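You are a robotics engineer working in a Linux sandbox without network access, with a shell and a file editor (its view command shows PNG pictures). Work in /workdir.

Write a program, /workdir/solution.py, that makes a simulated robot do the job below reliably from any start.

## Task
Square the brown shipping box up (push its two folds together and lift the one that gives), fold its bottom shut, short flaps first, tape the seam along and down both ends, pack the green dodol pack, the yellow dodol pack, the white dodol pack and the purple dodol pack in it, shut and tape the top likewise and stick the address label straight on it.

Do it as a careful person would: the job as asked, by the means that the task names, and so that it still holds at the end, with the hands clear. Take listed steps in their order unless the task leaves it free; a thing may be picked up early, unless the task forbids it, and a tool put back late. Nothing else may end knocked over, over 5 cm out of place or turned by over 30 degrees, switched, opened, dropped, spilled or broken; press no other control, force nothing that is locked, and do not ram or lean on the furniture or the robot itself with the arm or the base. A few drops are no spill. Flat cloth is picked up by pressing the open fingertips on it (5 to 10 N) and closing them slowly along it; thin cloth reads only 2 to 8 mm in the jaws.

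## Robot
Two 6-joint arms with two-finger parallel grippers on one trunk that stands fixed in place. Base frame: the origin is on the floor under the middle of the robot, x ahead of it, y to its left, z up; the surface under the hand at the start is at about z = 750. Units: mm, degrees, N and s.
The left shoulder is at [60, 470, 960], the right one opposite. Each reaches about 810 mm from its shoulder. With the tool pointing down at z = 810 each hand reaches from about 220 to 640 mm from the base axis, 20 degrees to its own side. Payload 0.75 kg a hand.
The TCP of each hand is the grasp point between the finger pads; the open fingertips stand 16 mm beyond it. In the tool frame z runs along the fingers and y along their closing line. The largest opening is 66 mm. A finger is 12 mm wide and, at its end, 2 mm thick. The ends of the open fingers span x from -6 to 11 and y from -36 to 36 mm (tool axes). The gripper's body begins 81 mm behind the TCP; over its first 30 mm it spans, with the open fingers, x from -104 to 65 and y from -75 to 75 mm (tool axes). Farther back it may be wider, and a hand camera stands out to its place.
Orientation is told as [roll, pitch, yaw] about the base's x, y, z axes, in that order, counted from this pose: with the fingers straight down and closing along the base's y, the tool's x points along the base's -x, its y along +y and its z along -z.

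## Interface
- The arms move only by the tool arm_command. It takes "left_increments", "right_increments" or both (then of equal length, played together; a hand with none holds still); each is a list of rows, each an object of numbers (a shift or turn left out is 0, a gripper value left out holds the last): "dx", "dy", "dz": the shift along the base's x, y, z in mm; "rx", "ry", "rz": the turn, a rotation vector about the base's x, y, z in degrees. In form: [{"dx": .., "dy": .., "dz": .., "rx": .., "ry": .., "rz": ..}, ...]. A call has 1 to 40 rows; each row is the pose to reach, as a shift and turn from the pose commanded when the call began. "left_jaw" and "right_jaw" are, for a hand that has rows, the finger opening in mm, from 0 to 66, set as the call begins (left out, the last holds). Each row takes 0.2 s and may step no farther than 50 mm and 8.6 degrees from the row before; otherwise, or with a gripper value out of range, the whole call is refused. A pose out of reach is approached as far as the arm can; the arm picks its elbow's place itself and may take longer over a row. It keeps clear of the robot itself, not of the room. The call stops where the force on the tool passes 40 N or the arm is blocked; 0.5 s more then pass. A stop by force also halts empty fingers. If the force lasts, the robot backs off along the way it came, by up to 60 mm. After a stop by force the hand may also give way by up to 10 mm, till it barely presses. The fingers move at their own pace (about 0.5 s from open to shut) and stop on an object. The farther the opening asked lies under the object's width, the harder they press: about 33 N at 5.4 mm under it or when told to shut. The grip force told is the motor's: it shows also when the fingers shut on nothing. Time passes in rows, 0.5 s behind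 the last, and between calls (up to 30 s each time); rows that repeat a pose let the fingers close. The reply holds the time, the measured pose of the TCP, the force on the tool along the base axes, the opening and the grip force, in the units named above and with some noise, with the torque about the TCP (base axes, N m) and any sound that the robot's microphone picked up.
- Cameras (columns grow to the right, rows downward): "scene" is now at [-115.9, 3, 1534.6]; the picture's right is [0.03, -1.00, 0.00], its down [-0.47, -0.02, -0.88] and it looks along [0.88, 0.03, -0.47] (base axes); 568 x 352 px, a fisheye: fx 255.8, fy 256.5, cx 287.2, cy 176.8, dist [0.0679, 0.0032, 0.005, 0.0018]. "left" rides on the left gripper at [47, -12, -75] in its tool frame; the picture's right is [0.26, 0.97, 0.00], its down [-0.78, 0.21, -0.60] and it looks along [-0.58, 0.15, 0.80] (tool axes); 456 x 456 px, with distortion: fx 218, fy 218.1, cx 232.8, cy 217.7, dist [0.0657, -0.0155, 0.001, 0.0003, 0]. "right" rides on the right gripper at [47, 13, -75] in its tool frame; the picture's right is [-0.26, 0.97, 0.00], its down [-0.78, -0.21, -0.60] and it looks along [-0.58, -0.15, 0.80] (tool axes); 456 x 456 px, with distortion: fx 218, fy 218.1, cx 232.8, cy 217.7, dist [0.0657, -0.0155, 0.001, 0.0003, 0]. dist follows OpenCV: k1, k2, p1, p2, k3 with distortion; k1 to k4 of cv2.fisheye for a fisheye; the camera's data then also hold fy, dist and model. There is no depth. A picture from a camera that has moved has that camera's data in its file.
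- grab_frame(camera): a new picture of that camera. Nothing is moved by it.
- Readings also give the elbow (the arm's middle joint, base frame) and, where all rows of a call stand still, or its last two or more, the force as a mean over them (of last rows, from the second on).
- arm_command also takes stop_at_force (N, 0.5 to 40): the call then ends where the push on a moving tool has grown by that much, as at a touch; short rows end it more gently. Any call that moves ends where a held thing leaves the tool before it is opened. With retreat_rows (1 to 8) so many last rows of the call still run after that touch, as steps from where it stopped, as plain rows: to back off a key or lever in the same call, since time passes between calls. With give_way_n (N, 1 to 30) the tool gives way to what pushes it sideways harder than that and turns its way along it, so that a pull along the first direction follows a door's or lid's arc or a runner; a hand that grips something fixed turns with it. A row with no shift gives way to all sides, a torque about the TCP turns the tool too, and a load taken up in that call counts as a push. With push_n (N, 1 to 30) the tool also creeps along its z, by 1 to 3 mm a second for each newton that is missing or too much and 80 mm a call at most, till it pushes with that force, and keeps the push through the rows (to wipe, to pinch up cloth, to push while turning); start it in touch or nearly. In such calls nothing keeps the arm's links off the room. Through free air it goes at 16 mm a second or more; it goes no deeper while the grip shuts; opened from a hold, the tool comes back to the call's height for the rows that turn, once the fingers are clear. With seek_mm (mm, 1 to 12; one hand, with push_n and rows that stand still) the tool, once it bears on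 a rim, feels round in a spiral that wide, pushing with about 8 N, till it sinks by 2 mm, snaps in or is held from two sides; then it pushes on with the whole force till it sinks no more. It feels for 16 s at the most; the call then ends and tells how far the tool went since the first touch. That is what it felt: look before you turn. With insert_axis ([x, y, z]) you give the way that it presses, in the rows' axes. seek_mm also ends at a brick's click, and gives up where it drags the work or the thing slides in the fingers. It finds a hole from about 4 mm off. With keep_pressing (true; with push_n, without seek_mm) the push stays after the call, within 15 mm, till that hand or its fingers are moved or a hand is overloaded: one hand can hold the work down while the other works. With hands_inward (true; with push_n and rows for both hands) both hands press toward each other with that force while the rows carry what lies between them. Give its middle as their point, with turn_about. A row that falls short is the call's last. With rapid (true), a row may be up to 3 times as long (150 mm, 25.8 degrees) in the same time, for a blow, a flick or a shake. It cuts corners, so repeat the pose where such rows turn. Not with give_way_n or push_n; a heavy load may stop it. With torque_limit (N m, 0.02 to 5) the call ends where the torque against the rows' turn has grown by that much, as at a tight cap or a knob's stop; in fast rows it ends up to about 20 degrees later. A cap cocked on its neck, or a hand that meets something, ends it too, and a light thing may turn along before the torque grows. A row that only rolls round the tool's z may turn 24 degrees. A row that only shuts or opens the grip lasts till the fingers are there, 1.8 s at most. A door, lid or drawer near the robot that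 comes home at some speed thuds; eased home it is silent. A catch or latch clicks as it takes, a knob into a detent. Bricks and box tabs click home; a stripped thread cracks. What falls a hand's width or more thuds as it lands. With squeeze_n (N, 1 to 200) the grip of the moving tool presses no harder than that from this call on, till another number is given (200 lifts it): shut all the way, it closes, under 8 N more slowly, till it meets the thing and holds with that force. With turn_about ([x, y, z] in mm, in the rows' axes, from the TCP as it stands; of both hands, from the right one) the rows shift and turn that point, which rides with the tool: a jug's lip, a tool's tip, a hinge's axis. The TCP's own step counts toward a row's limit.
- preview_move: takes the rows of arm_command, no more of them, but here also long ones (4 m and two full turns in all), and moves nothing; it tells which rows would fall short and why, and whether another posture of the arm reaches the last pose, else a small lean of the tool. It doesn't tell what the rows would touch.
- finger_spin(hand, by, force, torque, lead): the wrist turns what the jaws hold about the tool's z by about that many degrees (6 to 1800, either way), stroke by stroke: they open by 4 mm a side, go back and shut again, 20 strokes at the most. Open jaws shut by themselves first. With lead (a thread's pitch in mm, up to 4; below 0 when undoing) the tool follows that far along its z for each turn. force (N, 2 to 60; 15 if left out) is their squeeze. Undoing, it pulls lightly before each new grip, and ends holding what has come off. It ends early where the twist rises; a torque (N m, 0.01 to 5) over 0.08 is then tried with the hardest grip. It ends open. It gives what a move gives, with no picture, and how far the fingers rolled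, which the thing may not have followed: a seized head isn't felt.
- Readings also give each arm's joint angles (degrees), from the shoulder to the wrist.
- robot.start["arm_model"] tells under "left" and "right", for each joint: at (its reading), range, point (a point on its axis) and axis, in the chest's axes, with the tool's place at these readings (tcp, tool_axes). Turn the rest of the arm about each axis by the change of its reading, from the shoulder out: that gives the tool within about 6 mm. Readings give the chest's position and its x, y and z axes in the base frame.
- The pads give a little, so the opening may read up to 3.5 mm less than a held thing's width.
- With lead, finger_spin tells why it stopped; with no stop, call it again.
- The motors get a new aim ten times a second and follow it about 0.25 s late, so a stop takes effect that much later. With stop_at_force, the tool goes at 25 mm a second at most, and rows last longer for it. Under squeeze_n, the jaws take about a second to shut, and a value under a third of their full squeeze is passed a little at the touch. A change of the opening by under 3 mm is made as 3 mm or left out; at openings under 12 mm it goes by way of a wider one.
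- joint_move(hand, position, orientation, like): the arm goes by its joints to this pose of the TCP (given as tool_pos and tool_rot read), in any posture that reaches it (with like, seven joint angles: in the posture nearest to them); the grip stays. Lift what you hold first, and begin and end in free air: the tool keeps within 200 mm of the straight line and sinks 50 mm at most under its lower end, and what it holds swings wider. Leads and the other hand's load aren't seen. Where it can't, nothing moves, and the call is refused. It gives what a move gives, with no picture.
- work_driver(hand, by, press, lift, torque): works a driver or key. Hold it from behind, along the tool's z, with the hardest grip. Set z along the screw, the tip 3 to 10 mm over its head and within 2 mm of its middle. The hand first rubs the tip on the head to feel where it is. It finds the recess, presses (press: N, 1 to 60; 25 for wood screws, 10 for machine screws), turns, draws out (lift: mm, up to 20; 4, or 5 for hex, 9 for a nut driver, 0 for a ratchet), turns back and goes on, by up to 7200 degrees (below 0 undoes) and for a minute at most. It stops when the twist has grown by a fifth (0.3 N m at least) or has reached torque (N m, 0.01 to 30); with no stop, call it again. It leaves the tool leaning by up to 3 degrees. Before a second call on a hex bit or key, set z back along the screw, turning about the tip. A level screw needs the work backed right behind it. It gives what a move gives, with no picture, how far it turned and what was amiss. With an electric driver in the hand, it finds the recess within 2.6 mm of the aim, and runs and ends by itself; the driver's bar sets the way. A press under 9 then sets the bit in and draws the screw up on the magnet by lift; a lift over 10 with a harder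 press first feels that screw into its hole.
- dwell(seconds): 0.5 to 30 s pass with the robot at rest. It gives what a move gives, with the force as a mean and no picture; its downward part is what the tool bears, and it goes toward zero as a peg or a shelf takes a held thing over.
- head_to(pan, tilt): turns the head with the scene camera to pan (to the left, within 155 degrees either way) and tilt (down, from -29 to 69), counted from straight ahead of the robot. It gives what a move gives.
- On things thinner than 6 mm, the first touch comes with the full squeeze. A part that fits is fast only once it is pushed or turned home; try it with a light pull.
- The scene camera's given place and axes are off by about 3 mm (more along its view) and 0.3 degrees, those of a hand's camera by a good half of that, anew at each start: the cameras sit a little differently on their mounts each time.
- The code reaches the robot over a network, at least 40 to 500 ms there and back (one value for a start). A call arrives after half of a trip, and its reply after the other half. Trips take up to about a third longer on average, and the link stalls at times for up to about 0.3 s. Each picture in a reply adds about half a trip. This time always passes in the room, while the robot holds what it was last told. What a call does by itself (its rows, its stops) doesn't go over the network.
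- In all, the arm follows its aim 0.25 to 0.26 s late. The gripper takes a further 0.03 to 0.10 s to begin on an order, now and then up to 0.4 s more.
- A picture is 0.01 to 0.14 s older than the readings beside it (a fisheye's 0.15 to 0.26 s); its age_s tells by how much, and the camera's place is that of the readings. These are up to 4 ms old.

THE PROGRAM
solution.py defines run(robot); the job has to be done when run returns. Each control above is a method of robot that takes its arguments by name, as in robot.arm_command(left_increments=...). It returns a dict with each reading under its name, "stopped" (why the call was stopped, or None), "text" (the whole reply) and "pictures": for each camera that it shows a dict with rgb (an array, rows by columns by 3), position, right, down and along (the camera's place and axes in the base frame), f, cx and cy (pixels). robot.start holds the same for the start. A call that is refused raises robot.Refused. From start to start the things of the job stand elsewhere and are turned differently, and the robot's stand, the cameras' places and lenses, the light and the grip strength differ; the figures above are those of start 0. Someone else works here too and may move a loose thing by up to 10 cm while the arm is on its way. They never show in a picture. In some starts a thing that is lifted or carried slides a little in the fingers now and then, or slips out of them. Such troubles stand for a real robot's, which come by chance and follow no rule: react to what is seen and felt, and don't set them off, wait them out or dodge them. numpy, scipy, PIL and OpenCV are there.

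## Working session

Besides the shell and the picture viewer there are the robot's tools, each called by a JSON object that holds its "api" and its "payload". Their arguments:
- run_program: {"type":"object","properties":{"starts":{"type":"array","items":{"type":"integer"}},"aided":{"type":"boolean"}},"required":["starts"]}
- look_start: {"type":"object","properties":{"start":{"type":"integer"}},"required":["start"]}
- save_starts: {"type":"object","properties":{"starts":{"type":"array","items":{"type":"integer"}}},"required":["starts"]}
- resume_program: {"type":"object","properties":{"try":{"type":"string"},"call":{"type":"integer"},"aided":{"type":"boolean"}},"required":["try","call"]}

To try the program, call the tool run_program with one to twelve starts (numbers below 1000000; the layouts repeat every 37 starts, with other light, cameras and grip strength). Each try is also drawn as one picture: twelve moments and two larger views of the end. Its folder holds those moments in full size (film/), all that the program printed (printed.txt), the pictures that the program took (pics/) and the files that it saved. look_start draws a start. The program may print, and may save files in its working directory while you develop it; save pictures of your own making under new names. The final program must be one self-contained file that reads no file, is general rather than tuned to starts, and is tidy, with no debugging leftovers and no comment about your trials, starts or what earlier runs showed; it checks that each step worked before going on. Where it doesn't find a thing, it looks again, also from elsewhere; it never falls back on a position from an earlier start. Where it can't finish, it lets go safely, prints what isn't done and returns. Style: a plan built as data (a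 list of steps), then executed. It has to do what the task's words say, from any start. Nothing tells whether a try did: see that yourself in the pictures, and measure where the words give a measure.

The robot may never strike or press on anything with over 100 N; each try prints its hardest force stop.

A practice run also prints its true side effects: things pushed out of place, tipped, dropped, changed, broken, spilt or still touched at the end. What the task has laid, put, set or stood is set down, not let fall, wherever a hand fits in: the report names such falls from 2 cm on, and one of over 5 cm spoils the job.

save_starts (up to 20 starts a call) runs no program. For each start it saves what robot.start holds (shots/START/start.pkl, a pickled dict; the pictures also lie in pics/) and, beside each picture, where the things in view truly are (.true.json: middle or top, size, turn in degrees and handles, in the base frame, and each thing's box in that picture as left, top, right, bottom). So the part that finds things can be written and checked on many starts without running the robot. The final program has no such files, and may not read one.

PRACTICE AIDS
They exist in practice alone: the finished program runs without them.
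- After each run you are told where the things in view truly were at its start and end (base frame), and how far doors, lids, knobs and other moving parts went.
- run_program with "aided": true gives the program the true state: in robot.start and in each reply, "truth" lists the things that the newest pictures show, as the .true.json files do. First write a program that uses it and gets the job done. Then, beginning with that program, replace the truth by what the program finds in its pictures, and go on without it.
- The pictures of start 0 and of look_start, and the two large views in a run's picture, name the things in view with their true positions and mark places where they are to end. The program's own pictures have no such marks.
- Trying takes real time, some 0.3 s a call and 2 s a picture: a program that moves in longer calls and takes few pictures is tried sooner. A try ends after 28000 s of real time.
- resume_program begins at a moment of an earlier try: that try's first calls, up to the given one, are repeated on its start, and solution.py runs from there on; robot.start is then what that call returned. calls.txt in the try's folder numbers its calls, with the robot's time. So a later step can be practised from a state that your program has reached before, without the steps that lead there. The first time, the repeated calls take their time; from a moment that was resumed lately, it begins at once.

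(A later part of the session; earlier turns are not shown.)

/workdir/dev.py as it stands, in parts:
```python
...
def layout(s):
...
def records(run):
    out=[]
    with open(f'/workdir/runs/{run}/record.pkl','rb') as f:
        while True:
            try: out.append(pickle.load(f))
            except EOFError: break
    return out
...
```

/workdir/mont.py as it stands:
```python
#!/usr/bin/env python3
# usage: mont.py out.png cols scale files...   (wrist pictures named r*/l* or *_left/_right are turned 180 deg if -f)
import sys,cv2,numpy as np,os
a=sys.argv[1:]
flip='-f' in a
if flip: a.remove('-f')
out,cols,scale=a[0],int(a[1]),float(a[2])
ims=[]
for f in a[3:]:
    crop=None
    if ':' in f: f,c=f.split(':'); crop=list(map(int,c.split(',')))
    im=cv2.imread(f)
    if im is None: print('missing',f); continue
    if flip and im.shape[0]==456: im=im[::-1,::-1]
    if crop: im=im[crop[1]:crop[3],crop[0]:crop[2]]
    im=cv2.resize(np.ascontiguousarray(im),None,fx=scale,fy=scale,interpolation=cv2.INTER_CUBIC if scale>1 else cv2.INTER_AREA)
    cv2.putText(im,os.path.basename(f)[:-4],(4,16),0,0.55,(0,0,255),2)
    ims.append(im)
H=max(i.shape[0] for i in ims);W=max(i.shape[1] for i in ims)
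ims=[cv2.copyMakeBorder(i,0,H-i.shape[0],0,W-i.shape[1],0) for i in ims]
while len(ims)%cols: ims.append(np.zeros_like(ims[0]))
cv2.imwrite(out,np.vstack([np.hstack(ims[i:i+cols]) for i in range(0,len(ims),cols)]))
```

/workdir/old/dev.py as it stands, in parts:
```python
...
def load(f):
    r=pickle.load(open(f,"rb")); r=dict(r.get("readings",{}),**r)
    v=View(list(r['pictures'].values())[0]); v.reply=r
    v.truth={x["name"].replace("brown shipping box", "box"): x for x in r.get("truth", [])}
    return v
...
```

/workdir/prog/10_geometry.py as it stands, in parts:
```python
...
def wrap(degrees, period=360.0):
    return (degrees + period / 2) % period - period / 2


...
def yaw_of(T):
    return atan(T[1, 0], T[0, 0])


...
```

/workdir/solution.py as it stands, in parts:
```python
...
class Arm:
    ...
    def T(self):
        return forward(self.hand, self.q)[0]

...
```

```bash
cd /workdir; cat prog/95_debug.py dev.py dry.py mk.sh exp/p1.py; ls exp src runs | tr '\n' ' '
```

```text
# ---------------------------------------------------------------- development only
import pickle, sys, time, traceback, os
np.set_printoptions(precision=1, suppress=True, linewidth=200)
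TRUTH, RECORD, OFFLINE = {}, [], False


class Recorder:
    def __init__(self, robot):
        self.robot, self.Refused, self.start = robot, robot.Refused, robot.start
        self.note("start", {}, robot.start)

    def note(self, name, arguments, reply):
        TRUTH.update({x["name"].replace("brown shipping box", "box"): dict(x, call=len(RECORD)) for x in reply.get("truth", [])})
        if OFFLINE: RECORD.append(None); return
        r = dict(reply)
        r["pictures"] = {c: dict(p, rgb=cv2.imencode(".png", np.asarray(p["rgb"]))[1]) for c, p in reply.get("pictures", {}).items()}
        RECORD.append(None)
        with open("record.pkl", "ab") as f: pickle.dump((name, {k: v for k, v in arguments.items() if "increments" not in k}, r), f)

    def __getattr__(self, name):
        def call(**arguments):
            try: reply = getattr(self.robot, name)(**arguments)
            except self.Refused as e:
                self.note(name, arguments, {"refused": str(e)}); raise
            self.note(name, arguments, reply)
            return reply
        return call


def true_place(name):
    x = TRUTH.get({"gun": "red tape gun", "feeder": "address label"}.get(name, name + " dodol pack"))
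    if x is None: return None
    if name == "feeder": return level(*x["centre"][:2], 825, x["yaw"] + 90) @ inv(LABEL_ON_FEEDER)
    return level(*x["centre"][:2], x["foot_top_z"][0], x["yaw"])


def true_box():
    """pose of the box's own frame (z toward its top), its square angle and flaps, from the newest truth"""
    parts = {k: x for k, x in TRUTH.items() if k == "box" or k.startswith("box ") and "now" in x}
    if not parts: return None
    newest = max(x["call"] for x in parts.values())
    square = 2
    walls = [(x["call"], 180 - x["now"] if "back" in k else x["now"]) for k, x in parts.items() if "wall" in k]
    if walls: square = max(walls)[1]
    flaps = np.zeros((2, 4)); M = box_solids(square, OPEN, OPEN).middles; P, Q = [], []
    for w, n in enumerate(("front", "right", "back", "left")):
        x = parts.get("box %s wall" % n if w else "box")
        if x and x["call"] == newest: P.append(M[w]); Q.append(x["centre"])
        for e, s in ((0, -1), (1, 1)):
            x = parts.get("box %s %s flap" % (n, ("bottom", "top")[e]))
            if x: flaps[e, w] = x["now"]
            if x and x["call"] == newest: P.append(M[w] + UP * s * HALF_HEIGHT[w]); Q.append(x["pivot"])
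    P, Q = np.array(P), np.array(Q, float)
    if len(P) < 3 or np.linalg.svd(P - P.mean(0))[1][1] < 20: return None
    R = Rotation.align_vectors(Q - Q.mean(0), P - P.mean(0))[0].as_matrix()
    return pose(R, Q.mean(0) - R @ P.mean(0)), square, flaps


def place_error(A, B, period=360):
    return "-" if B is None else "%.1f %.1f %.1f" % (*(A[:2, 3] - B[:2, 3]), wrap(yaw_of(A) - yaw_of(B), period))


def box_report(world):
    t = true_box(); B = world.box
    if B is None: return ""
    s = "box %s %.0f %.0f %.0f sq %.0f %s" % (B.stance[0], *B.place[:2, 3], yaw_of(B.place), B.square, B.flaps.round().astype(int))
    if t is None: return s
    T, square, flaps = t; D = inv(B.middle) @ T; own = T[:3, :3].T @ B.middle[:3, :3]
    end = int(own[2, 2] > 0); N = np.array([-Y, -X, Y, X]); order = [int(np.argmax(N @ own @ n)) for n in N]
    e = inv(B.place)[:3, :3] @ (B.middle[:3, 3] - T[:3, 3])
    return s + " TRUE sq %.0f %s err %.1f %.1f %.1f yaw %.1f tilt %.0f" % (square, flaps[end][order].round().astype(int), *e, wrap(yaw_of(B.middle) - yaw_of(T), 180), acos(abs(D[2, 2]))) + (" low %s" % flaps[1 - end].round().astype(int) if np.abs(flaps[1 - end] - 90 * (B.stance == "upright")).max() > 4 else "")


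def save_state(world, index):
    if OFFLINE: return
    state = {k: v for k, v in vars(world).items() if k not in ("robot", "reply")}
    with open("state%02d.pkl" % index, "wb") as f: Pickler(f).dump((len(RECORD), state, dict(TRUTH)))


class Pickler(pickle.Pickler):
    def persistent_id(self, x):
        if isinstance(x, type) and x.__name__ in ("Arm", "Chain", "Box", "Solids", "View", "Layout"): return x.__name__


class Unpickler(pickle.Unpickler):
    def persistent_load(self, name): return globals()[name]


def load_state(world, path):
    with open(path, "rb") as f: calls, state, truth = Unpickler(f).load()
    vars(world).update(state); TRUTH.update({k: dict(x, call=-1) for k, x in truth.items()})
    return calls


import pickle, json, os, sys, glob, time
for _f in sorted(glob.glob('/workdir/prog/[0-8]*.py')): exec(compile(open(_f).read(), _f, 'exec'))
np.set_printoptions(precision=1, suppress=True, linewidth=200)
def things(s):
    d={}
    for f in glob.glob(f'/workdir/shots/{s%37}/pics/*.true.json'):
        for x in json.load(open(f))['things']: d[x['name'].replace("brown shipping box","box")]=x
    return d
def load_png(f):
    j=json.load(open(f[:-4]+'.json')); j['rgb']=cv2.imread(f)[:,:,::-1].copy(); return View(j)
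FLAT=np.column_stack([X,UP,-Y])
def flat_from_truth(t):
    """level pose of the middle of the flat box; x points from fold A to fold C"""
    yaw=t['box inside']['yaw']; R=rot(UP,yaw); P=[]
    S=box_solids(2,OPEN,OPEN)
    for w,n in enumerate(('front','right','back','left')):
        for i,k in ((w,'box %s wall'%n if w else 'box'),(4+w,'box %s bottom flap'%n),(8+w,'box %s top flap'%n)):
            if k in t: m=S.middles[i]; P.append(np.array(t[k]['centre'])-R@vec(-m[0],m[2],0))
    return level(*np.mean(P,0)[:2],750,yaw)
GUNS={0:(547,-539,17),2:(459,-599,10),6:(530,-559,-2),9:(546,-585,18),19:(512,-501,-8),28:(488,-488,12),32:(459,-448,10),36:(519,-615,11),26:(459,-498,10)}
def layout(s):
    t=things(s); out={'flat':flat_from_truth(t)}
    for c in PACK_COLOURS:
        x=t.get(c+' dodol pack')
        if x: out[c]=level(*x['centre'][:2],750,x['yaw'])
    x=t.get('address label')
    if x: out['feeder']=level(*x['centre'][:2],825,x['yaw']+90)@inv(LABEL_ON_FEEDER)
    if s%37 in GUNS: g=GUNS[s%37]; out['gun']=level(g[0],g[1],750,g[2])
    return out
def rest_view(s): return load_png(sorted(glob.glob(f'/workdir/runs/058_start{s}/pics/*scene.png'))[-1])
RESTS=(0,2,6,9,14,16,19,20,23,28,32,36)
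def ids(v,S):
    h,w=v.rgb.shape[:2]; px=np.stack(np.meshgrid(np.arange(w),np.arange(h)),-1).reshape(-1,2)
    c=v.project(S.points(60)); keep=((px>c.min(0)-3)&(px<c.max(0)+3)).all(1)
    out=np.full(len(px),-1)
    if keep.any():
        d=S.hits(v.T[:3,3],v.rays(px[keep])); out[keep]=np.where(np.isfinite(d.min(1)),d.argmin(1),-1)
    return out.reshape(h,w)
def draw(v,S,others=NOTHING,s=3,im=None,col=(0,255,0)):
    if im is None: im=cv2.resize(np.clip(v.rgb/v.gains,0,255).astype(np.uint8)[:,:,::-1],None,fx=s,fy=s,interpolation=cv2.INTER_CUBIC)
    for p in outline(v,S,others)[2]: cv2.circle(im,tuple(np.round((p+0.5)*s-0.5).astype(int).tolist()),1 if s>2 else 0,col,-1)
    return im
FLATBOX=box_solids(2,OPEN,OPEN).at(pose(np.column_stack([-X,UP,Y]),(0,0,0)))
FLATBOX=FLATBOX.at(pose(None,(0,0,6.3)))
def tile(ims,cols,f='/workdir/v/a.png'):
    H=max(i.shape[0] for i in ims);W=max(i.shape[1] for i in ims)
    ims=[cv2.copyMakeBorder(i,0,H-i.shape[0],0,W-i.shape[1],0) for i in ims]
    while len(ims)%cols: ims.append(np.zeros_like(ims[0]))
    cv2.imwrite(f,np.vstack([np.hstack(ims[i:i+cols]) for i in range(0,len(ims),cols)]))
def pack_solids(c): return SHAPES.get(c,SHAPES['white'])
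exec(compile(open('/workdir/prog/95_debug.py').read(),'95_debug.py','exec'))
def records(run):
    out=[]
    with open(f'/workdir/runs/{run}/record.pkl','rb') as f:
        while True:
            try: out.append(pickle.load(f))
            except EOFError: break
    return out
def decoded(r): return dict(r,pictures={c:dict(p,rgb=cv2.imdecode(p['rgb'],1)) for c,p in r.get('pictures',{}).items()})
class Replay:
    class Refused(Exception): pass
    def __init__(s,run,at=0): s.log=records(run); s.i=at+1; s.start=decoded(s.log[at][2])
    def __getattr__(s,name):
        def call(**a):
            n,_,r=s.log[s.i]; s.i+=1
            assert n==name,(s.i,n,name)
            if 'refused' in r: raise s.Refused(r['refused'])
            return decoded(r)
        return call
OFFLINE=True
def seen(run,state=None):
    """a world and all the views of a record, each with the truth known by then"""
    log=records(run); R=Replay(run); TRUTH.clear(); w=World(Recorder(R)); views=[]
    if state is not None: load_state(w,f'/workdir/runs/{run}/state%02d.pkl'%state)
    for i,(n,a,r) in enumerate(log[1:],1):
        R.i=i
        if 'refused' in r: continue
        if n=='grab_frame': v=w.look(a['camera']); v.call=i; v.truth=dict(TRUTH); v.opening={h:w[h].opening for h in SIDE}; v.tools={h:w[h].T for h in SIDE}; views.append(v)
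        else: w.call(n)
    return w,views
#!/usr/bin/env python3
# dry.py START [solution.py]: runs the program on a purely kinematic robot with frozen pictures and truth
import sys,pickle,os,runpy,json,glob,time,numpy as np
S=runpy.run_path(os.path.abspath(sys.argv[2] if len(sys.argv)>2 else '/workdir/solution.py'))
globals().update({k:v for k,v in S.items() if not k.startswith('__')})
r=pickle.load(open('/workdir/shots/%s/start.pkl'%sys.argv[1],'rb'))
r['truth']=[x for f in glob.glob('/workdir/shots/%s/pics/*.true.json'%sys.argv[1]) for x in json.load(open(f))['things']]
class Fake:
    class Refused(Exception): pass
    def __init__(s):
        s.state=dict(r,stopped=None,text=''); s.start=dict(s.state); s.calls=0
        A={h:Arm(h,r) for h in SIDE}
        s.T={h:A[h].read_T for h in SIDE}; s.q={h:A[h].read_q for h in SIDE}
    def out(s,dt):
        s.state['time_s']+=dt; s.calls+=1
        for h in SIDE:
            s.state[h+'_tool_pos']=list(s.T[h][:3,3]); s.state[h+'_tool_rot']=list(Rotation.from_matrix(s.T[h][:3,:3]@TOOL_DOWN).as_euler('xyz',degrees=True)); s.state[h+'_joint angles']=list(np.insert(s.q[h],2,0))
        return dict(s.state)
    def arm_command(s,**a):
        n=0
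        for h in SIDE:
            A=s.T[h]
            for row in a.get(h+'_increments',[]):
                s.T[h]=pose(from_rotvec([row[k] for k in('rx','ry','rz')])@A[:3,:3],A[:3,3]+[row[k] for k in('dx','dy','dz')])
                s.q[h]=nearest_posture(h,s.T[h],s.q[h]); n=len(a[h+'_increments'])
            if h+'_jaw' in a: s.state[h+'_gripper_width']=a[h+'_jaw']
        return s.out(0.7+0.2*n)
    def joint_move(s,hand,position,orientation,like):
        s.T[hand]=pose(Rotation.from_euler('xyz',orientation,degrees=True).as_matrix()@TOOL_DOWN,position); s.q[hand]=nearest_posture(hand,s.T[hand],np.delete(like,2)); return s.out(2)
    def head_to(s,**a): return s.out(1)
    def dwell(s,seconds): return s.out(seconds)
    def grab_frame(s,camera): return dict(r)
os.makedirs('/tmp/dry',exist_ok=True); os.chdir('/tmp/dry')
g=S['run'].__globals__
g['DRY']=True
g['Body'].settle=lambda *a,**k:None
f=Fake(); t=time.time(); S['run'](f); print('dry ok, t %.0f calls %d cpu %.1f'%(f.state['time_s'],f.calls,time.time()-t))
#!/bin/bash
# usage: mk.sh files...  -> solution.py
cat "$@" > /workdir/solution.py && python3 -m py_compile /workdir/solution.py && echo built
import sys; sys.path.insert(0,'/workdir')
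from dev import *
A={h:Chain(h) for h in SIDE}
def marg(h,*options):
    best=None
    for k,p in enumerate(options):
        P=p if isinstance(p,list) else whole(p)
        for c in A[h].courses(P,0):
            m=min(map(joint_margin,c)); s=min(abs(q[4]) for q in c)
            if best is None or m>best[0]: best=(m,k,s)
    return '  -  ' if best is None else '%2.0f/%d%s'%(best[0],best[1],'s' if best[2]<10 else ' ')
def row(st):
    bo,to=Box('bottom up',st),Box('upright',st,flaps=(-17,0,-17,0)); land=level(st[0,3],-100,750,-110)
    cw=Box('bottom up',level(390,-75,750,-90))
    r={}
    r['turn']=marg('right',*turning(cw,st))
    for n,b in (('b',bo),('t',to)):
        for h in SIDE: r['long'+n+h[0]]=marg(h,whole(long_flap(b,h))+whole(straddling(b,h)))
        r['tape'+n]=marg('right',taping(b,inv(GUN_GRASP)))
    for h in SIDE:
        r['flip'+h[0]]=marg(h,flipping(bo,land,h)); r['flare'+h[0]]=marg(h,flaring(to,h)); r['short'+h[0]]=marg(h,shutting_short(to,h))
    r['turn2']=marg('right',*turning(Box('upright',land),st))
    for n in PACK_COLOURS[:2]+PACK_COLOURS[2:3]: r[n]=marg('left',packing(to,n,pack_grasp(*SLOTS[n][2:])))
    r['dab']=marg('right',dabbing(to,(33,-38)))
    r['gun']=marg('right',*[whole(p)+whole(taping(to,inv(GUN_GRASP))) for p in fetching_gun(level(459,-498,750,10),to)])
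    return r
first=True
for yaw in (-25,-15,-35):
  for x,y in ((400,-55),(400,-80),(400,-30),(370,-55),(370,-80),(370,-105),(425,-55)):
    r=row(level(x,y,750,yaw))
    if first: print(' '*13,*['%-6s'%k[:6] for k in r]); first=False
    print('%3d %4d %3d '%(x,y,yaw),*['%-6s'%v for v in r.values()])
exp: c1.py c2.py c3.py c4.py c5.py c6.py c7.py cal.py cal2.py colours.py e1.py e10.py e11.py e12.py e13.py e14.py e15.py e16.py e17.py e18.py e19.py e2.py e20.py e21.py e22.py e23.py e24.py e25.py e26.py e27.py e28.py e29.py e3.py e30.py e31.py e32.py e33.py e34.py e35.py e36.py e37.py e38.py e39.py e4.py e40.py e41.py e42.py e43.py e44.py e45.py e46.py e47.py e5.py e6.py e7.py e8.py e9.py find1.py fit_lag.py layouts.py p1.py s1.py s2.py t1.py t2.py  runs: 003_start3 004_start3 005_start3 006_start26 007_start26 008_start26 009_start26 010_start26 011_start26 012_start26 013_start26 014_start26 015_start26 016_start26 017_start26 018_start26 019_start26 020_start26 021_start26 022_start26 023_start26 024_start26 025_start26 026_start26 027_start26 028_start26 029_start26 030_start26 031_start26 032_start26 033_start26 034_start26 035_start26 036_start26 037_start26 038_start26 039_start26 040_start26 041_start26 042_start26 043_start26 044_start26 045_start26 046_start26 047_start26 048_start26 049_start26 050_start26 051_start26 052_start26 053_start26 054_start26 055_start26 056_start26 057_start26 058_start0 058_start14 058_start16 058_start19 058_start2 058_start20 058_start23 058_start28 058_start32 058_start36 058_start6 058_start9 059_start20 059_start23 059_start36 059_start6  src: arms.py base.py boxmodel.py cam.py clear.py debug.py motion0.py 
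```

```bash
cd /workdir; cat exp/layouts.py | head -40; cat exp/s2.py; cat runs/059_start36/calls.txt | head -12; cat runs/059_start36/calls.txt | tail -3; python3 -c "
from dev import *
print(len(records('059_start36')))
for s in range(37):
    L=layout(s); print(s,' '.join('%s %.0f,%.0f,%.0f'%(k[0:2],T[0,3],T[1,3],yaw_of(T) if k in ('flat','feeder') else wrap(yaw_of(T),180)) for k,T in L.items() if k!='gun'))
"
```

```text
import json,glob,numpy as np,cv2,math
def things(s):
    d={}
    for f in glob.glob(f'/workdir/shots/{s}/pics/*.true.json'):
        t=json.load(open(f))
        for x in (t if isinstance(t,list) else t['things']): d[x['name']]=x
    return d
if __name__=="__main__":
  ims=[]
  for s in range(37):
    d=things(s); im=np.full((220,380,3),255,np.uint8)
    def P(x,y): return (int(190-(y+100)/3),int(220-(x-150)/3))
    def rect(c,sz,yaw,col):
        a=math.radians(yaw);u=np.array([math.cos(a),math.sin(a)]);v=np.array([-u[1],u[0]])
        cv2.polylines(im,[np.array([P(*(np.array(c[:2])+i*u*sz[0]/2+j*v*sz[1]/2)) for i,j in((-1,-1),(1,-1),(1,1),(-1,1))])],True,col,1)
    for sy in (470,-470):
        cv2.circle(im,P(60,sy),596//3,(200,200,200),1);cv2.circle(im,P(60,sy),739//3,(220,220,160),1)
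    line=f'{s:2d}'
    for n,x in d.items():
        if 'pack' in n: rect(x['centre'],x['size'],x['yaw'],(0,150,0))
        if 'feeder' in n or 'label' in n: rect(x['centre'],x['size'],x['yaw'],(0,0,0))
        if 'gun' in n: rect(x['centre'],(306,125),x['yaw'],(0,0,255))
    x=d['brown shipping box inside'];a=math.radians(x['yaw']);c=np.array(x['top'][:2])+80*np.array([math.cos(a),math.sin(a)])+42*np.array([-math.sin(a),math.cos(a)])
    rect(c,(380,258),x['yaw'],(0,100,180))
    pk=np.array([v['centre'][:2] for n,v in d.items() if 'pack' in n])
    print(s,'box',c.round(),x['yaw'],'packs x',pk[:,0].min(),pk[:,0].max(),'y',pk[:,1].min(),pk[:,1].max(),len(pk),'label',d.get('address label',{}).get('centre'),'gun',d.get('red tape gun',{}).get('centre'),d.get('red tape gun',{}).get('yaw'))
    cv2.putText(im,str(s),(2,14),0,0.5,(0,0,0),1); cv2.line(im,P(300,470),P(300,-700),(230,230,230)); cv2.line(im,P(150,0),P(800,0),(230,230,230)); cv2.rectangle(im,(0,0),(379,219),(0,0,0))
    ims.append(im)
  while len(ims)%5: ims.append(ims[0]*0)
  cv2.imwrite('/workdir/v/a.png',np.vstack([np.hstack(ims[i:i+5]) for i in range(0,len(ims),5)]))
def run(robot):
    world = World(Recorder(robot))
    try:
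        survey(world); save_state(world, 1)
        print(box_report(world), *[n + " " + place_error(T, true_place(n), 180) for n, T in world.places.items()], sep=" | ")
        t = time.process_time()
        try: calibrate(world)
        except Failed as e: print(e)
        print("cpu %.0f" % (time.process_time() - t), world["left"].offsets, world["right"].offsets, world.near_edge, world.left_edge); save_state(world, 2)
        print(box_report(world), *[n + " " + place_error(T, true_place(n), 180) for n, T in world.places.items()], sep=" | ")
        for h, n in (("left", "green"), ("left", "yellow"), ("left", "white"), ("left", "purple"), ("left", "feeder"), ("right", "gun")):
            world.go_to(h, world.viewpoint(h, world.places[n][:3, 3] + UP * 40, 220))
            v = world.look(h)
            T = locate([v], world.shapes[n], world.places[n][:3, 3], 130, YAWS[n], world.things(n))
            print(n, None if T is None else place_error(T, true_place(n), 180), end=" | ")
    except Exception: traceback.print_exc(file=sys.stdout)
    print("t", world.reply["time_s"])
1 1.3 s head_to
2 2.1 s joint_move
3 10.2 s arm_command
4 11.0 s joint_move
5 14.4 s arm_command
6 14.6 s grab_frame
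7 18.8 s grab_frame
8 27.8 s arm_command
9 27.9 s grab_frame
10 32.5 s arm_command
11 32.6 s grab_frame
12 41.4 s arm_command
57 195.3 s grab_frame
58 199.8 s arm_command
59 199.9 s grab_frame
60
0 fl 422,-262,-73 gr 355,161,-10 ye 401,51,33 wh 463,162,0 pu 519,53,5 fe 679,96,12
1 fl 435,-176,-102 gr 357,235,-7 ye 368,122,85 wh 465,229,-62 pu 478,116,-70 fe 663,209,-23
2 fl 440,-277,-90 gr 330,92,-3 ye 297,-28,76 wh 474,119,-10 pu 420,-30,-18 fe 600,57,0
3 fl 490,-177,-90 gr 404,181,-76 ye 380,98,0 wh 498,193,3 pu 506,117,-15 fe 650,158,0
4 fl 490,-177,-90 gr 395,219,7 ye 345,133,34 wh 504,176,-11 pu 498,98,6 fe 650,158,0
5 fl 440,-177,-90 gr 330,192,-3 ye 301,71,-49 wh 479,140,8 pu 456,53,2 fe 600,157,0
6 fl 456,-292,-121 gr 367,128,-56 ye 428,13,-72 wh 485,156,2 pu 526,27,-49 fe 677,108,-15
7 fl 430,-160,-77 gr 404,206,-5 ye 367,120,6 wh 538,252,-41 pu 562,144,77 fe 697,205,25
8 fl 504,-154,-67 gr 409,222,-10 ye 426,128,-75 wh 525,267,-24 pu 540,156,-76 fe 680,184,0
9 fl 444,-295,-93 gr 345,128,7 ye 385,13,17 wh 459,144,86 pu 498,35,7 fe 636,74,-14
10 fl 498,-247,-107 gr 391,124,-9 ye 367,23,-82 wh 511,133,-3 pu 525,42,24 fe 705,95,-13
11 fl 490,-277,-90 gr 339,109,26 ye 328,-37,-75 wh 491,111,-54 pu 498,-2,6 fe 650,58,0
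12 fl 440,-206,-98 gr 293,187,-29 ye 353,93,17 wh 464,102,0 pu 584,51,-11 fe 610,178,-4
13 fl 478,-184,-58 gr 305,205,-9 ye 315,74,0 wh 415,197,-16 pu 434,115,1 fe 586,138,-1
14 fl 495,-243,-112 gr 397,142,-68 ye 388,28,52 wh 498,151,53 pu 524,14,6 fe 693,103,14
15 fl 496,-171,-82 gr 331,198,13 ye 312,88,13 wh 480,191,37 pu 454,89,-29 fe 652,127,16
16 fl 483,-157,-95 gr 387,149,-42 ye 331,26,79 wh 515,188,14 pu 498,98,6 fe 672,144,-16
17 fl 440,-127,-90 gr 330,242,-3 ye 316,149,-81 wh 472,262,38 pu 474,147,-30 fe 600,207,0
18 fl 490,-226,-114 gr 380,142,-3 ye 391,72,2 wh 498,142,3 pu 498,48,6 fe 650,107,0
19 fl 473,-186,-72 gr 579,98,74 ye 356,136,-8 wh 512,193,3 pu 493,93,76 fe 705,138,-12
20 fl 438,-89,-85 gr 311,299,-68 ye 347,173,86 wh 416,288,-13 pu 472,182,-49 fe 613,196,3
21 fl 448,-51,-81 gr 316,300,13 ye 302,165,4 wh 447,279,3 pu 429,208,-8 fe 622,240,-20
22 fl 383,-104,-87 gr 344,249,8 ye 331,154,48 wh 487,247,-4 pu 471,138,-8 fe 610,119,26
23 fl 472,-350,-113 gr 356,9,-4 ye 351,-77,-33 wh 537,68,2 pu 508,-9,-13 fe 662,-55,26
24 fl 491,-244,-118 gr 362,138,-24 ye 360,10,2 wh 501,146,48 pu 501,27,35 fe 699,120,7
25 fl 398,-258,-81 gr 383,102,-10 ye 394,25,-3 wh 496,133,28 pu 510,23,18 fe 675,81,-14
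26 fl 440,-177,-90 gr 346,207,10 ye 330,98,0 wh 467,196,80 pu 448,98,6 fe 600,158,0
27 fl 502,-184,-97 gr 311,158,-69 ye 311,19,-89 wh 522,179,-76 pu 407,101,-74 fe 653,139,4
28 fl 517,-208,-91 gr 353,175,3 ye 422,90,-30 wh 474,210,68 pu 524,91,72 fe 712,125,14
29 fl 490,-127,-90 gr 380,242,-3 ye 352,141,-70 wh 515,196,37 pu 565,101,0 fe 650,207,0
30 fl 450,-219,-65 gr 291,175,88 ye 306,61,36 wh 495,168,-12 pu 407,102,-87 fe 657,137,20
31 fl 508,-259,-109 gr 361,147,-7 ye 347,41,72 wh 483,145,-9 pu 465,30,-46 fe 669,56,-35
32 fl 452,-87,-87 gr 330,243,-3 ye 312,155,-24 wh 458,264,42 pu 448,148,6 fe 600,208,0
33 fl 448,-190,-111 gr 310,156,29 ye 273,23,-75 wh 449,206,4 pu 458,121,16 fe 636,127,0
34 fl 447,-222,-76 gr 325,188,67 ye 326,76,53 wh 499,176,2 pu 457,77,-74 fe 656,117,3
35 fl 453,-133,-81 gr 387,252,-12 ye 352,153,82 wh 552,238,5 pu 525,136,66 fe 667,114,-20
36 fl 482,-318,-105 gr 331,97,21 ye 309,-19,23 wh 467,73,5 pu 475,-30,-51 fe 606,-15,6
```

```bash
cd /workdir; ls runs/058_start23/pics; python3 mont.py v/a.png 2 1.3 runs/058_start23/pics/*scene.png runs/058_start36/pics/*scene.png runs/058_start20/pics/*scene.png runs/058_start6/pics/*scene.png
```

```text
000_left.json
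000_left.png
000_right.json
000_right.png
000_scene.json
000_scene.png
007_scene.json
007_scene.png
```

```bash
cd /workdir; python3 mont.py v/a.png 2 1.5 runs/058_start23/pics/007_scene.png runs/058_start36/pics/007_scene.png runs/058_start20/pics/007_scene.png runs/058_start6/pics/007_scene.png
```

```text
missing runs/058_start20/pics/007_scene.png[ WARN:0@0.021] global loadsave.cpp:275 findDecoder imread_('runs/058_start20/pics/007_scene.png'): can't open/read file: check file path/integrity
```

View /workdir/v/a.png

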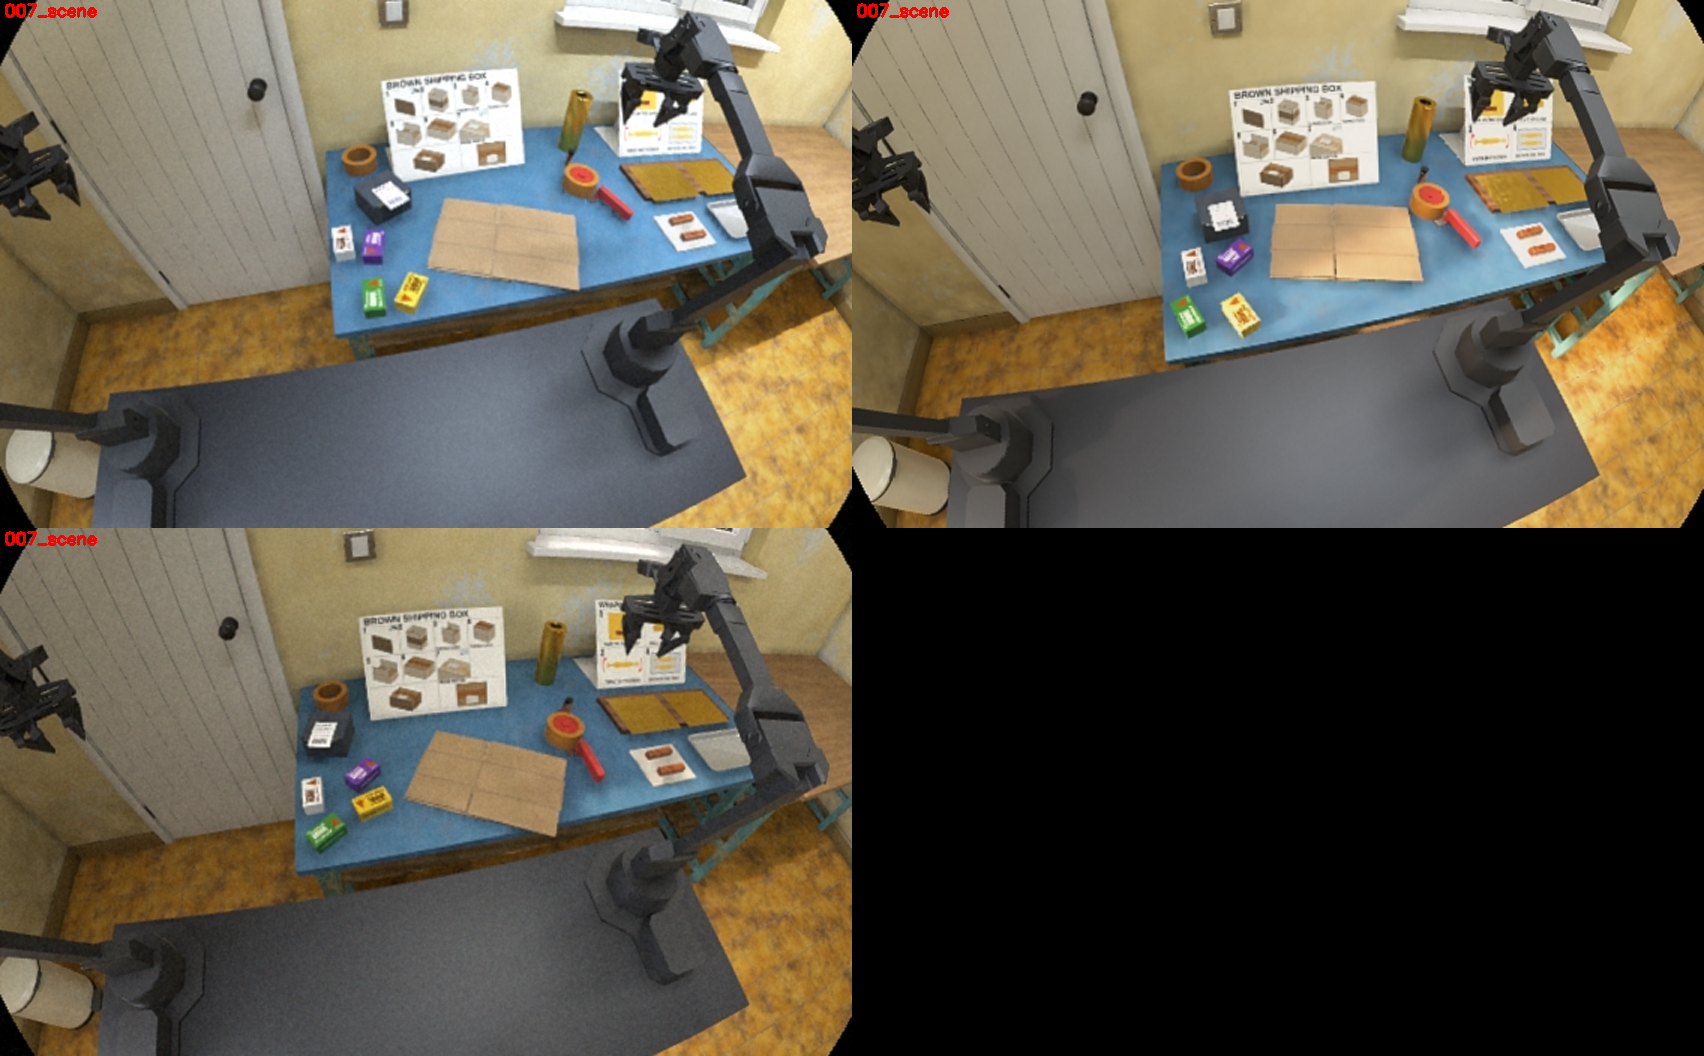

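```bash
cd /workdir; for e in e45 e46 e47 e39; do echo "## $e"; cat exp/$e.py; done
```

```text
## e45

def run(robot):
    b = begin(robot, sync=False)
    R, L = b["right"], b["left"]
    R.load = (0.4, vec(50, 0, 45))
    r = snap(b, "scene", "s0").reply
    S = station(quiet_box(b, "held")[0], 851.5)
    L.tip = vec(11, 0, 16)
    b.swing("left", (finger(S, "left", -11, 31, 0, 35, 62, 0, 1), -26 * UP), L.q)
    quiet_box(b, "pressed")
    H = gun_in_hand(b, GUN_H, r)
    R.tip = apply(H, ROLLER)
    b.swing("right", R.T, R.q)
    at = lambda *a, **k: roller_at(S, H, *a, **k)
    def measure():
        if DRY or "red tape gun" not in truth(b.reply): return H
        with contextlib.redirect_stdout(io.StringIO()): return gun_in_hand(b, H, b.reply)
    def step(*poses, **kw):
        if b.move("right", *poses, **dict(dict(step=5, turn=3), **kw)): raise Failed("stop")
        G = inv(S) @ R.T @ measure()
        print(apply(G, ROLLER).round().astype(int).tolist(), "t%.0f" % math.degrees(math.atan2(G[0, 0], -G[2, 0])), R.opening, "".join(heard(b))[7:], end=" | ")
    b.move("right", at(150, 40, 0, -130), at(150, -20, 0, 0), at(145, -52), turn=5); b.settle("right")
    snap(b, "scene"); H = measure()
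    step(at(130, -52), at(123.5, -52), at(123.5, -52, f=(-3, 0)), hold=2)
    for z in (-44, -36, -28, -20, -10): step(at(123.5, z, f=(-3, 0)))
    step(at(123.5, -2, f=(-2, 0))); step(at(125, 8), at(122, 20), at(103, 20)); H = measure()
    step(at(103, 10), at(103, 10, f=(0, -8)), hold=2)
    for x in (90, 75, 55, 35): step(at(x, 10, (100 - x) / 6.5, f=(0, -8)))
    print(); snap(b, "scene", "a")
    b.move("left", finger(S, "left", -11, 31, 0, 35, 62, 0, 1), finger(S, "left", -11, 31, 15, 35, 62, 0, 1), finger(S, "left", 10, 90, 40, 50, 30), step=12)
    for x, t in ((10, 18), (-15, 27), (-40, 36)): step(at(x, 10, t, f=(0, -9)))
    H = measure()
    S = station(quiet_box(b, "mid")[0], 851.5)
    for x, t in ((-60, 42), (-80, 46)): step(at(x, 10, t, f=(0, -9)))
    hold = lambda z: finger(S, "left", 45, 8, z, 50, 25)
    b.move("left", hold(25), hold(0), (hold(0), -20 * UP), step=8)
    for x, t in ((-92, 48), (-104, 50), (-113, 52)): step(at(x, 10, t, f=(0, -9)))
    for a, f in ((30, 6), (60, 4), (90, 3)):
        c, s = math.cos(math.radians(a)), math.sin(math.radians(a))
        step(at(-113.5 - 10 * s, 10 * c, 55, f=(f * s, -f * c)), step=3)
    for z in (-8, -16, -26, -36, -46, -56): step(at(-123.5, z, 57, f=(3.5, 0)))
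    print(); snap(b, "scene", "b")
    step(at(-124, -56, 45, f=(3, 0))); step(at(-126, -56, 35, f=(3, 0)))
    step(at(-150, -56, 35)); step(at(-160, 20, 20, -30), at(-160, 60, 20, -160), step=15)
    b.move("left", hold(30), shifted(hold(100), (-30, 130, 0)))
    print(); quiet_box(b, "end")
## e46

def run(robot):
    b = begin(robot, sync=False)
    R, L = b["right"], b["left"]
    R.load = (0.4, vec(50, 0, 45))
    for h in SIDE: b.swing(h, b[h].T, b[h].q)
    S = pose(rot(UP, -35.4), (424, -49, 851.5))
    gun_back(b)
    T = aim_cam("right", apply(S, (190, -40, 70)), apply(S, (113, 0, -30)), up=S[:3, 0] * -1 + UP, below=-10)
    b.swing("right", shifted(T, (0, -50, 100))); b.move("right", T); snap(b, "right", "far")
    b.move("right", shifted(T, (0, -150, 150)))
    T = aim_cam("left", apply(S, (-200, 20, 70)), apply(S, (-113, 0, -30)), up=S[:3, 0] + UP, below=-10)
    b.move("left", shifted(L.aim, (-50, 50, 60)))
    b.swing("left", shifted(T, (0, 50, 100))); b.move("left", T); snap(b, "left", "near")
    b.move("left", shifted(T, (0, 100, 100)))
    def label(tag):
        for cam in ("scene", "left"): v = snap(b, cam, tag + cam)
        for r in (v.reply,):
            x = truth(r).get("address label")
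            print(tag, L.opening, heard(b), x and {k: x[k] for k in x if k not in ("name", "box")}, "in tool", x and apply(inv(L.T), x["centre"]))
    def hand(F, tip, pitch, flip): return F @ touching(tool_axes(lean(0, 90 - pitch), (0, 0, flip)), tip, (3.5, 0, 16))
    F = pose(None, (518, 158, 825))
    opts = [[hand(F, (-40, 0, 18), 20, f), hand(F, (12, 0, 0), 20, f), hand(F, (12, 0, 25), 10, f), hand(F, (-10, 0, 90), 10, f), hand(F, (-60, 0, 120), 20, f), hand(S, (-22, -25, 90), 30, f), hand(S, (-22, -25, 39), 30, f), hand(S, (-32, -25, 4), 33, f)] for f in (1, -1)]
    path, q = route(b, "left", *opts)
    print("camera side", path[0][:3, 0])
    b.swing("left", shifted(path[0], (0, 0, 80)), q); b.move("left", path[0], jaw=24); b.settle("left"); label("pre")
    b.move("left", path[1], step=8); label("at")
    b.grip("left", 0); label("pinch")
    b.move("left", path[2], step=5); label("up")
    b.move("left", path[3], step=8); label("off")
    b.move("left", path[4], path[5], step=20); label("over")
## e47

def run(robot):
    b = begin(robot, sync=False)
    R, L = b["right"], b["left"]
    for h in SIDE: b.swing(h, b[h].T, b[h].q)
    S = pose(rot(UP, -35.4), (424, -49, 851.5))
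    def label(tag, *cams):
        for cam in cams or ("left",): v = snap(b, cam, tag + cam)
        x = truth(v.reply).get("address label")
        print(tag, L.opening, heard(b), errs(b), x and (apply(inv(S), x["centre"]), x["yaw"], x["tilt"], x["foot_top_z"]))
    def hand(tip, pitch): return S @ touching(tool_axes(lean(0, 90 - pitch), (0, 0, 1)), tip, (3.5, 0, 16))
    def press(x, z, f=0): return S @ touching(tool_axes(lean(90, 20), (0, 1, 0)) if 0 else rot((1, 0, 0), 0) @ tool_axes((0, 0, -1), (0, 1, 0)), (x, -25, z), (3.5, 0, 16)), -f * UP
    path, q = route(b, "right", [press(35, 90), press(35, 0), press(-40, 0)])
    b.move("left", hand((-18, -25, 60), 30), step=10); b.settle("left")
    b.move("left", hand((-18, -25, 44), 30), step=4); label("touch")
    b.move("left", hand((-26, -25, 28), 28), hand((-31, -25, 14), 27), hand((-33, -25, 5), 27), step=4); label("low")
    b.swing("right", shifted(path[0][0], (0, -60, 60)), q); b.move("right", path[0], jaw=36); b.settle("right"); label("see", "right")
    b.move("right", press(33, 12)); b.move("right", press(33, 0), press(33, 0, 8), step=4); print("gap", hands_gap(b)); label("press", "right")
    b.move("right", press(15, 0, 8), step=4); print("gap", hands_gap(b))
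    b.move("left", hand((-33, -25, 9), 27), jaw=12, hold=3); label("open", "right", "left")
    b.move("left", hand((-55, -25, 9), 27), step=3); label("back", "right", "left")
    b.move("left", hand((-100, 0, 40), 27), hand((-140, 120, 120), 27), step=15)
    b.move("right", press(-38, 0, 8), step=4); b.move("right", press(-38, 70), press(20, 90)); label("done", "scene", "right")
## e39

def run(robot):
    b = begin(robot, sync=False)
    R, L = b["right"], b["left"]
    for h in SIDE: b.swing(h, b[h].T, b[h].q)
    S = station(boxpose(snap(b, "scene", "s0").reply), 862)
    yaw0 = math.degrees(math.atan2(S[1, 0], S[0, 0]))
    diag = unit((113.5, -83.5, 0))
    def state(turn, roll, z, xy=S[:2, 3]): return pose(rot(UP, yaw0 + turn) @ rot(diag, roll), (*xy, z))
    def vee(h, B, pitch, off=0, f=0, w=66):
        s = SIDE[h]
        az = -45 if h == "left" else 135
        flat = lean(az, 90)
        M = tool_axes(lean(az, 90 - pitch), np.cross(flat, UP))
        corner = vec(-s * 113.5, s * 83.5, 0)
        return B @ touching(M, corner + flat * (w / 2 - off - 7.5 * abs(math.sin(math.radians(pitch)))), (3.5, 0, 16)), B[:3, :3] @ diag * s * f
    F = 9
    end = 750 + 930.5 - 862
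    def path(h, way):
        A, Z = state(0, 0, 862), state(-15, way * 180, end)
        return [vee(h, shifted(A, (0, 0, 110)), 45, 55), vee(h, A, 45, 55), vee(h, A, 45, 10), vee(h, A, 45), vee(h, A, 45, 0, F), vee(h, state(0, 0, 910), 45, 0, F), vee(h, state(-25, 0, 960), 45, 0, F), vee(h, state(-28, 0, 1010), 0, 0, F)] + [vee(h, state(-28, way * a, 1010), 0, 0, F) for a in range(15, 181, 15)] + [vee(h, state(-25, way * 180, 920), -40, 0, F), vee(h, shifted(Z, (0, 0, 20)), -45, 0, F), vee(h, shifted(Z, (0, 0, -4)), -45, 0, F), vee(h, Z, -45), vee(h, Z, -45, 55), vee(h, shifted(Z, (0, 0, 160)), -45, 70)]
    for way in (1,):
        try: plans = {h: route(b, h, path(h, way)) for h in SIDE}; good = plans
        except Failed as e: print(way, e)
    P = {h: good[h][0] for h in SIDE}
    for h in SIDE:
        b[h].tip = vec(3.5, 0, 16); b.swing(h, P[h][0], good[h][1])
    def step(tag, i, j, **kw):
        stop = b.go({h: P[h][i:j] for h in SIDE}, **kw); r = snap(b, "scene", tag).reply
        with contextlib.redirect_stdout(io.StringIO()): B = boxpose(r)
        print(tag, *[b[h].T[:3, 3] - b[h].aim[:3, 3] for h in SIDE], *[nearest_posture(h, b[h].told, b[h].read_q) - b[h].read_q for h in SIDE], *[b[h].opening for h in SIDE])
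        if not DRY: print("   tips", *[apply(inv(B) @ b[h].T, (3.5, s * 33, 16)) for h in SIDE for s in (1, -1)])
        if stop: raise Failed("stop")
    b.go({h: P[h][1:3] for h in SIDE}, {h: 66 for h in SIDE}); b.settle(*SIDE)
    step("grip", 3, 5, step=4)
    step("up", 5, 6, step=10)
    step("high", 6, 8, step=15, turn=4)
    step("half", 8, 14, turn=5)
    step("k17", 14, 17, turn=5); step("k20", 17, 20, turn=5)
    step("low", 20, 22, step=15, turn=4)
    step("down", 22, 23, step=5)
    step("free", 23, 25, step=10, jaws={h: 66 for h in SIDE})
    step("away", 25, 26)
```

```bash
cd /workdir; ls runs/057_start26 runs/057_start26/film; python3 - <<'E'
import json,glob
for f in glob.glob('/workdir/shots/26/pics/*scene.true.json'):
    j=json.load(open(f)); print(j.keys())
    for x in j['things']:
        if 'wall' not in x['name'] and 'flap' not in x['name']: print(x)
E
cat exp/e11.py | head -40; cat exp/e8.py | head -50
```

```text
runs/057_start26:
backleft.pkl
backleft.png
backright.pkl
backright.png
calls.txt
doneright.pkl
doneright.png
donescene.pkl
donescene.png
film
film.png
log.pkl
lowleft.pkl
lowleft.png
openleft.pkl
openleft.png
openright.pkl
openright.png
pics
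pressright.pkl
pressright.png
printed.txt
seeright.pkl
seeright.png
solution.py
touchleft.pkl
touchleft.png

runs/057_start26/film:
00_1139s.png
01_1139s.png
02_1199s.png
03_1199s.png
04_1199s.png
05_1199s.png
06_1246s.png
07_1246s.png
08_1246s.png
09_1246s.png
10_1246s.png
11_1246s.png
dict_keys(['time_s', 'things'])
{'name': 'brown shipping box', 'centre': [440.0, -97.0, 752.0], 'size': [220.0, 96.0, 4.0], 'yaw': -90.0, 'tilt': 0, 'foot_top_z': [750.0, 753.0]}
{'name': 'green dodol pack', 'centre': [346.0, 207.0, 768.0], 'size': [85.0, 48.0, 36.0], 'yaw': -170.0, 'tilt': 0, 'foot_top_z': [750.0, 786.0], 'box': [223, 277, 241, 306]}
{'name': 'brown shipping box inside', 'top': [398.0, -97.0, 833.0], 'size': [208.0, 148.0], 'yaw': -90.0}
{'name': 'yellow dodol pack', 'centre': [330.0, 98.0, 768.0], 'size': [85.0, 48.0, 36.0], 'yaw': 0.0, 'tilt': 0, 'foot_top_z': [750.0, 786.0], 'box': [253, 283, 272, 311]}
{'name': 'white dodol pack', 'centre': [467.0, 196.0, 768.0], 'size': [85.0, 48.0, 36.0], 'yaw': -100.0, 'tilt': 0, 'foot_top_z': [750.0, 786.0], 'box': [227, 253, 254, 274]}
{'name': 'purple dodol pack', 'centre': [448.0, 98.0, 768.0], 'size': [85.0, 48.0, 36.0], 'yaw': 6.0, 'tilt': 0, 'foot_top_z': [750.0, 786.0], 'box': [259, 256, 273, 282]}
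{'name': 'address label', 'centre': [563.0, 158.0, 825.0], 'size': [60.0, 90.0, 0.0], 'yaw': -90.0, 'tilt': 0, 'foot_top_z': [824.0, 826.0], 'box': [242, 227, 261, 244]}
{'name': 'label feeder', 'centre': [601.0, 158.0, 787.0], 'size': [120.0, 118.0, 75.0], 'yaw': -90.0, 'tilt': 0, 'foot_top_z': [750.0, 825.0], 'box': [238, 218, 271, 250]}

def run(robot):
    b = begin(robot)
    B0 = boxpose(snap(b, "scene", "s0").reply)
    h = "right"
    psi = math.radians(0)
    grasp = pose(tool_axes((math.sin(psi), 0, math.cos(psi)), (0, 1, 0)), (0, 81.7, -129 + 22))
    def state(pitch, yaw, extra):
        a = math.radians(pitch)
        R = rot(UP, yaw) @ rot(Y_AXIS, pitch) @ np.column_stack([(0, 1, 0), (0, 0, 1), (1, 0, 0)])
        return pose(R, (440, -190, 750 + 129 * math.sin(a) + 83.5 * math.cos(a) + extra))
    G0 = B0 @ grasp
    path = [shifted(G0, -40 * G0[:3, 2]), G0] + [state(p, y, 30) @ grasp for p, y in ((0, 0), (20, -5), (40, -15), (60, -30), (75, -45), (85, -60), (90, -75), (90, -90))] + [state(90, -90, 0) @ grasp]
    path, q0 = best_flip(b, h, path)
    b.move("left", shifted(b["left"].aim, (0, 100, 200)))
    b.move(h, shifted(b[h].aim, (0, -40, 1080 - b[h].aim[2, 3])), jaw=40)
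    b.swing(h, shifted(path[0], (0, 0, 100)), q0)
    def go(i, j, **kw):
        b.move(h, *path[i:j], **kw); show(b, "%d" % j, h); r = snap(b, "scene", "s%d" % j).reply; boxtruth(r); boxpose(r)
    go(0, 1); b.settle(h)
    go(1, 2, step=15)
    b.grip(h, 0); show(b, "grip", h)
    go(2, 3, step=8)
    go(3, 5, step=15, turn=5)
    go(5, 7, step=15, turn=5)
    go(7, 10, step=15, turn=5)
    go(10, 11, step=6)
    b.grip(h, 40)
    b.move(h, shifted(path[-1], -70 * path[-1][:3, 2]))
    r = snap(b, "scene", "end").reply; boxtruth(r); boxpose(r)

def run(robot):
    b = begin(robot)
    b.call("head_to", pan=-12, tilt=52)
    x0, yB = 440, -207
    PL, PR = vec(3, -3, 12), vec(12, 0, 12)
    def hands(theta, alpha, pre, shift=0, lift=0):
        k = min(theta / 70, 1)
        a, be = math.radians(alpha), math.radians(theta - alpha)
        out = 3 * k - pre
        A = vec(x0, yB - shift + 220 * math.cos(a), 754.5 + 220 * math.sin(a))
        C = vec(x0, yB - shift - 160 * math.cos(be), 756 + 160 * math.sin(be))
        d = unit(A - C)
        RL = tool_axes(lean(-90, 30 + 15 * k), (0, 1, 0))
        RR = tool_axes(lean(90, 10 - 13 * k), (1, 0, 0))
        if RR[1, 0] < 0: RR = RR @ rot(UP, 180)
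        return touching(RL, A + d * out + UP * lift, PL), touching(RR, C - d * out + UP * lift, PR)
    def go(states, **kw):
        p = [hands(*s) for s in states]
        return b.go({"left": [x[0] for x in p], "right": [x[1] for x in p]}, **kw)
    def rep(tag):
        A, C = apply(b["left"].T, PL), apply(b["right"].T, PR)
        d = np.linalg.norm(A - C)
        print(tag, "A", A, "C", C, "theta %.0f" % math.degrees(math.acos(np.clip(((d - 5) ** 2 - 220 ** 2 - 160 ** 2) / 2 / 220 / 160, -1, 1))), b["left"].force, b["right"].force)
        boxtruth(snap(b, "scene", "s_" + tag).reply)
    go([(2, 0, -12, 0, 120), (2, 0, -12, 0, 15)], jaws={"left": 0, "right": 66})
    b.settle("left", "right")
    go([(2, 0, -12, 0, 0)], step=6); show(b, "down")
    go([(2, 0, 7, 0, 0)], step=5); rep("in")
    last = 2
    for th in (12, 30, 60, 90, 112):
        go([(t, 0.22 * t, 7, max(0, t - 12) * 0.9) for t in np.linspace(last, th, 5)[1:]], step=12); rep("t%d" % th)
        last = th
    snap(b, "left", "l0"); snap(b, "right", "r0")
    go([(100, 12, 4, 90), (92, 4, 0, 90)], step=8); rep("relax")
    go([(92, 2, -25, 90), (92, 2, -40, 90, 60)], step=8); rep("off")
    b.call("dwell", seconds=20); rep("wait")
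```

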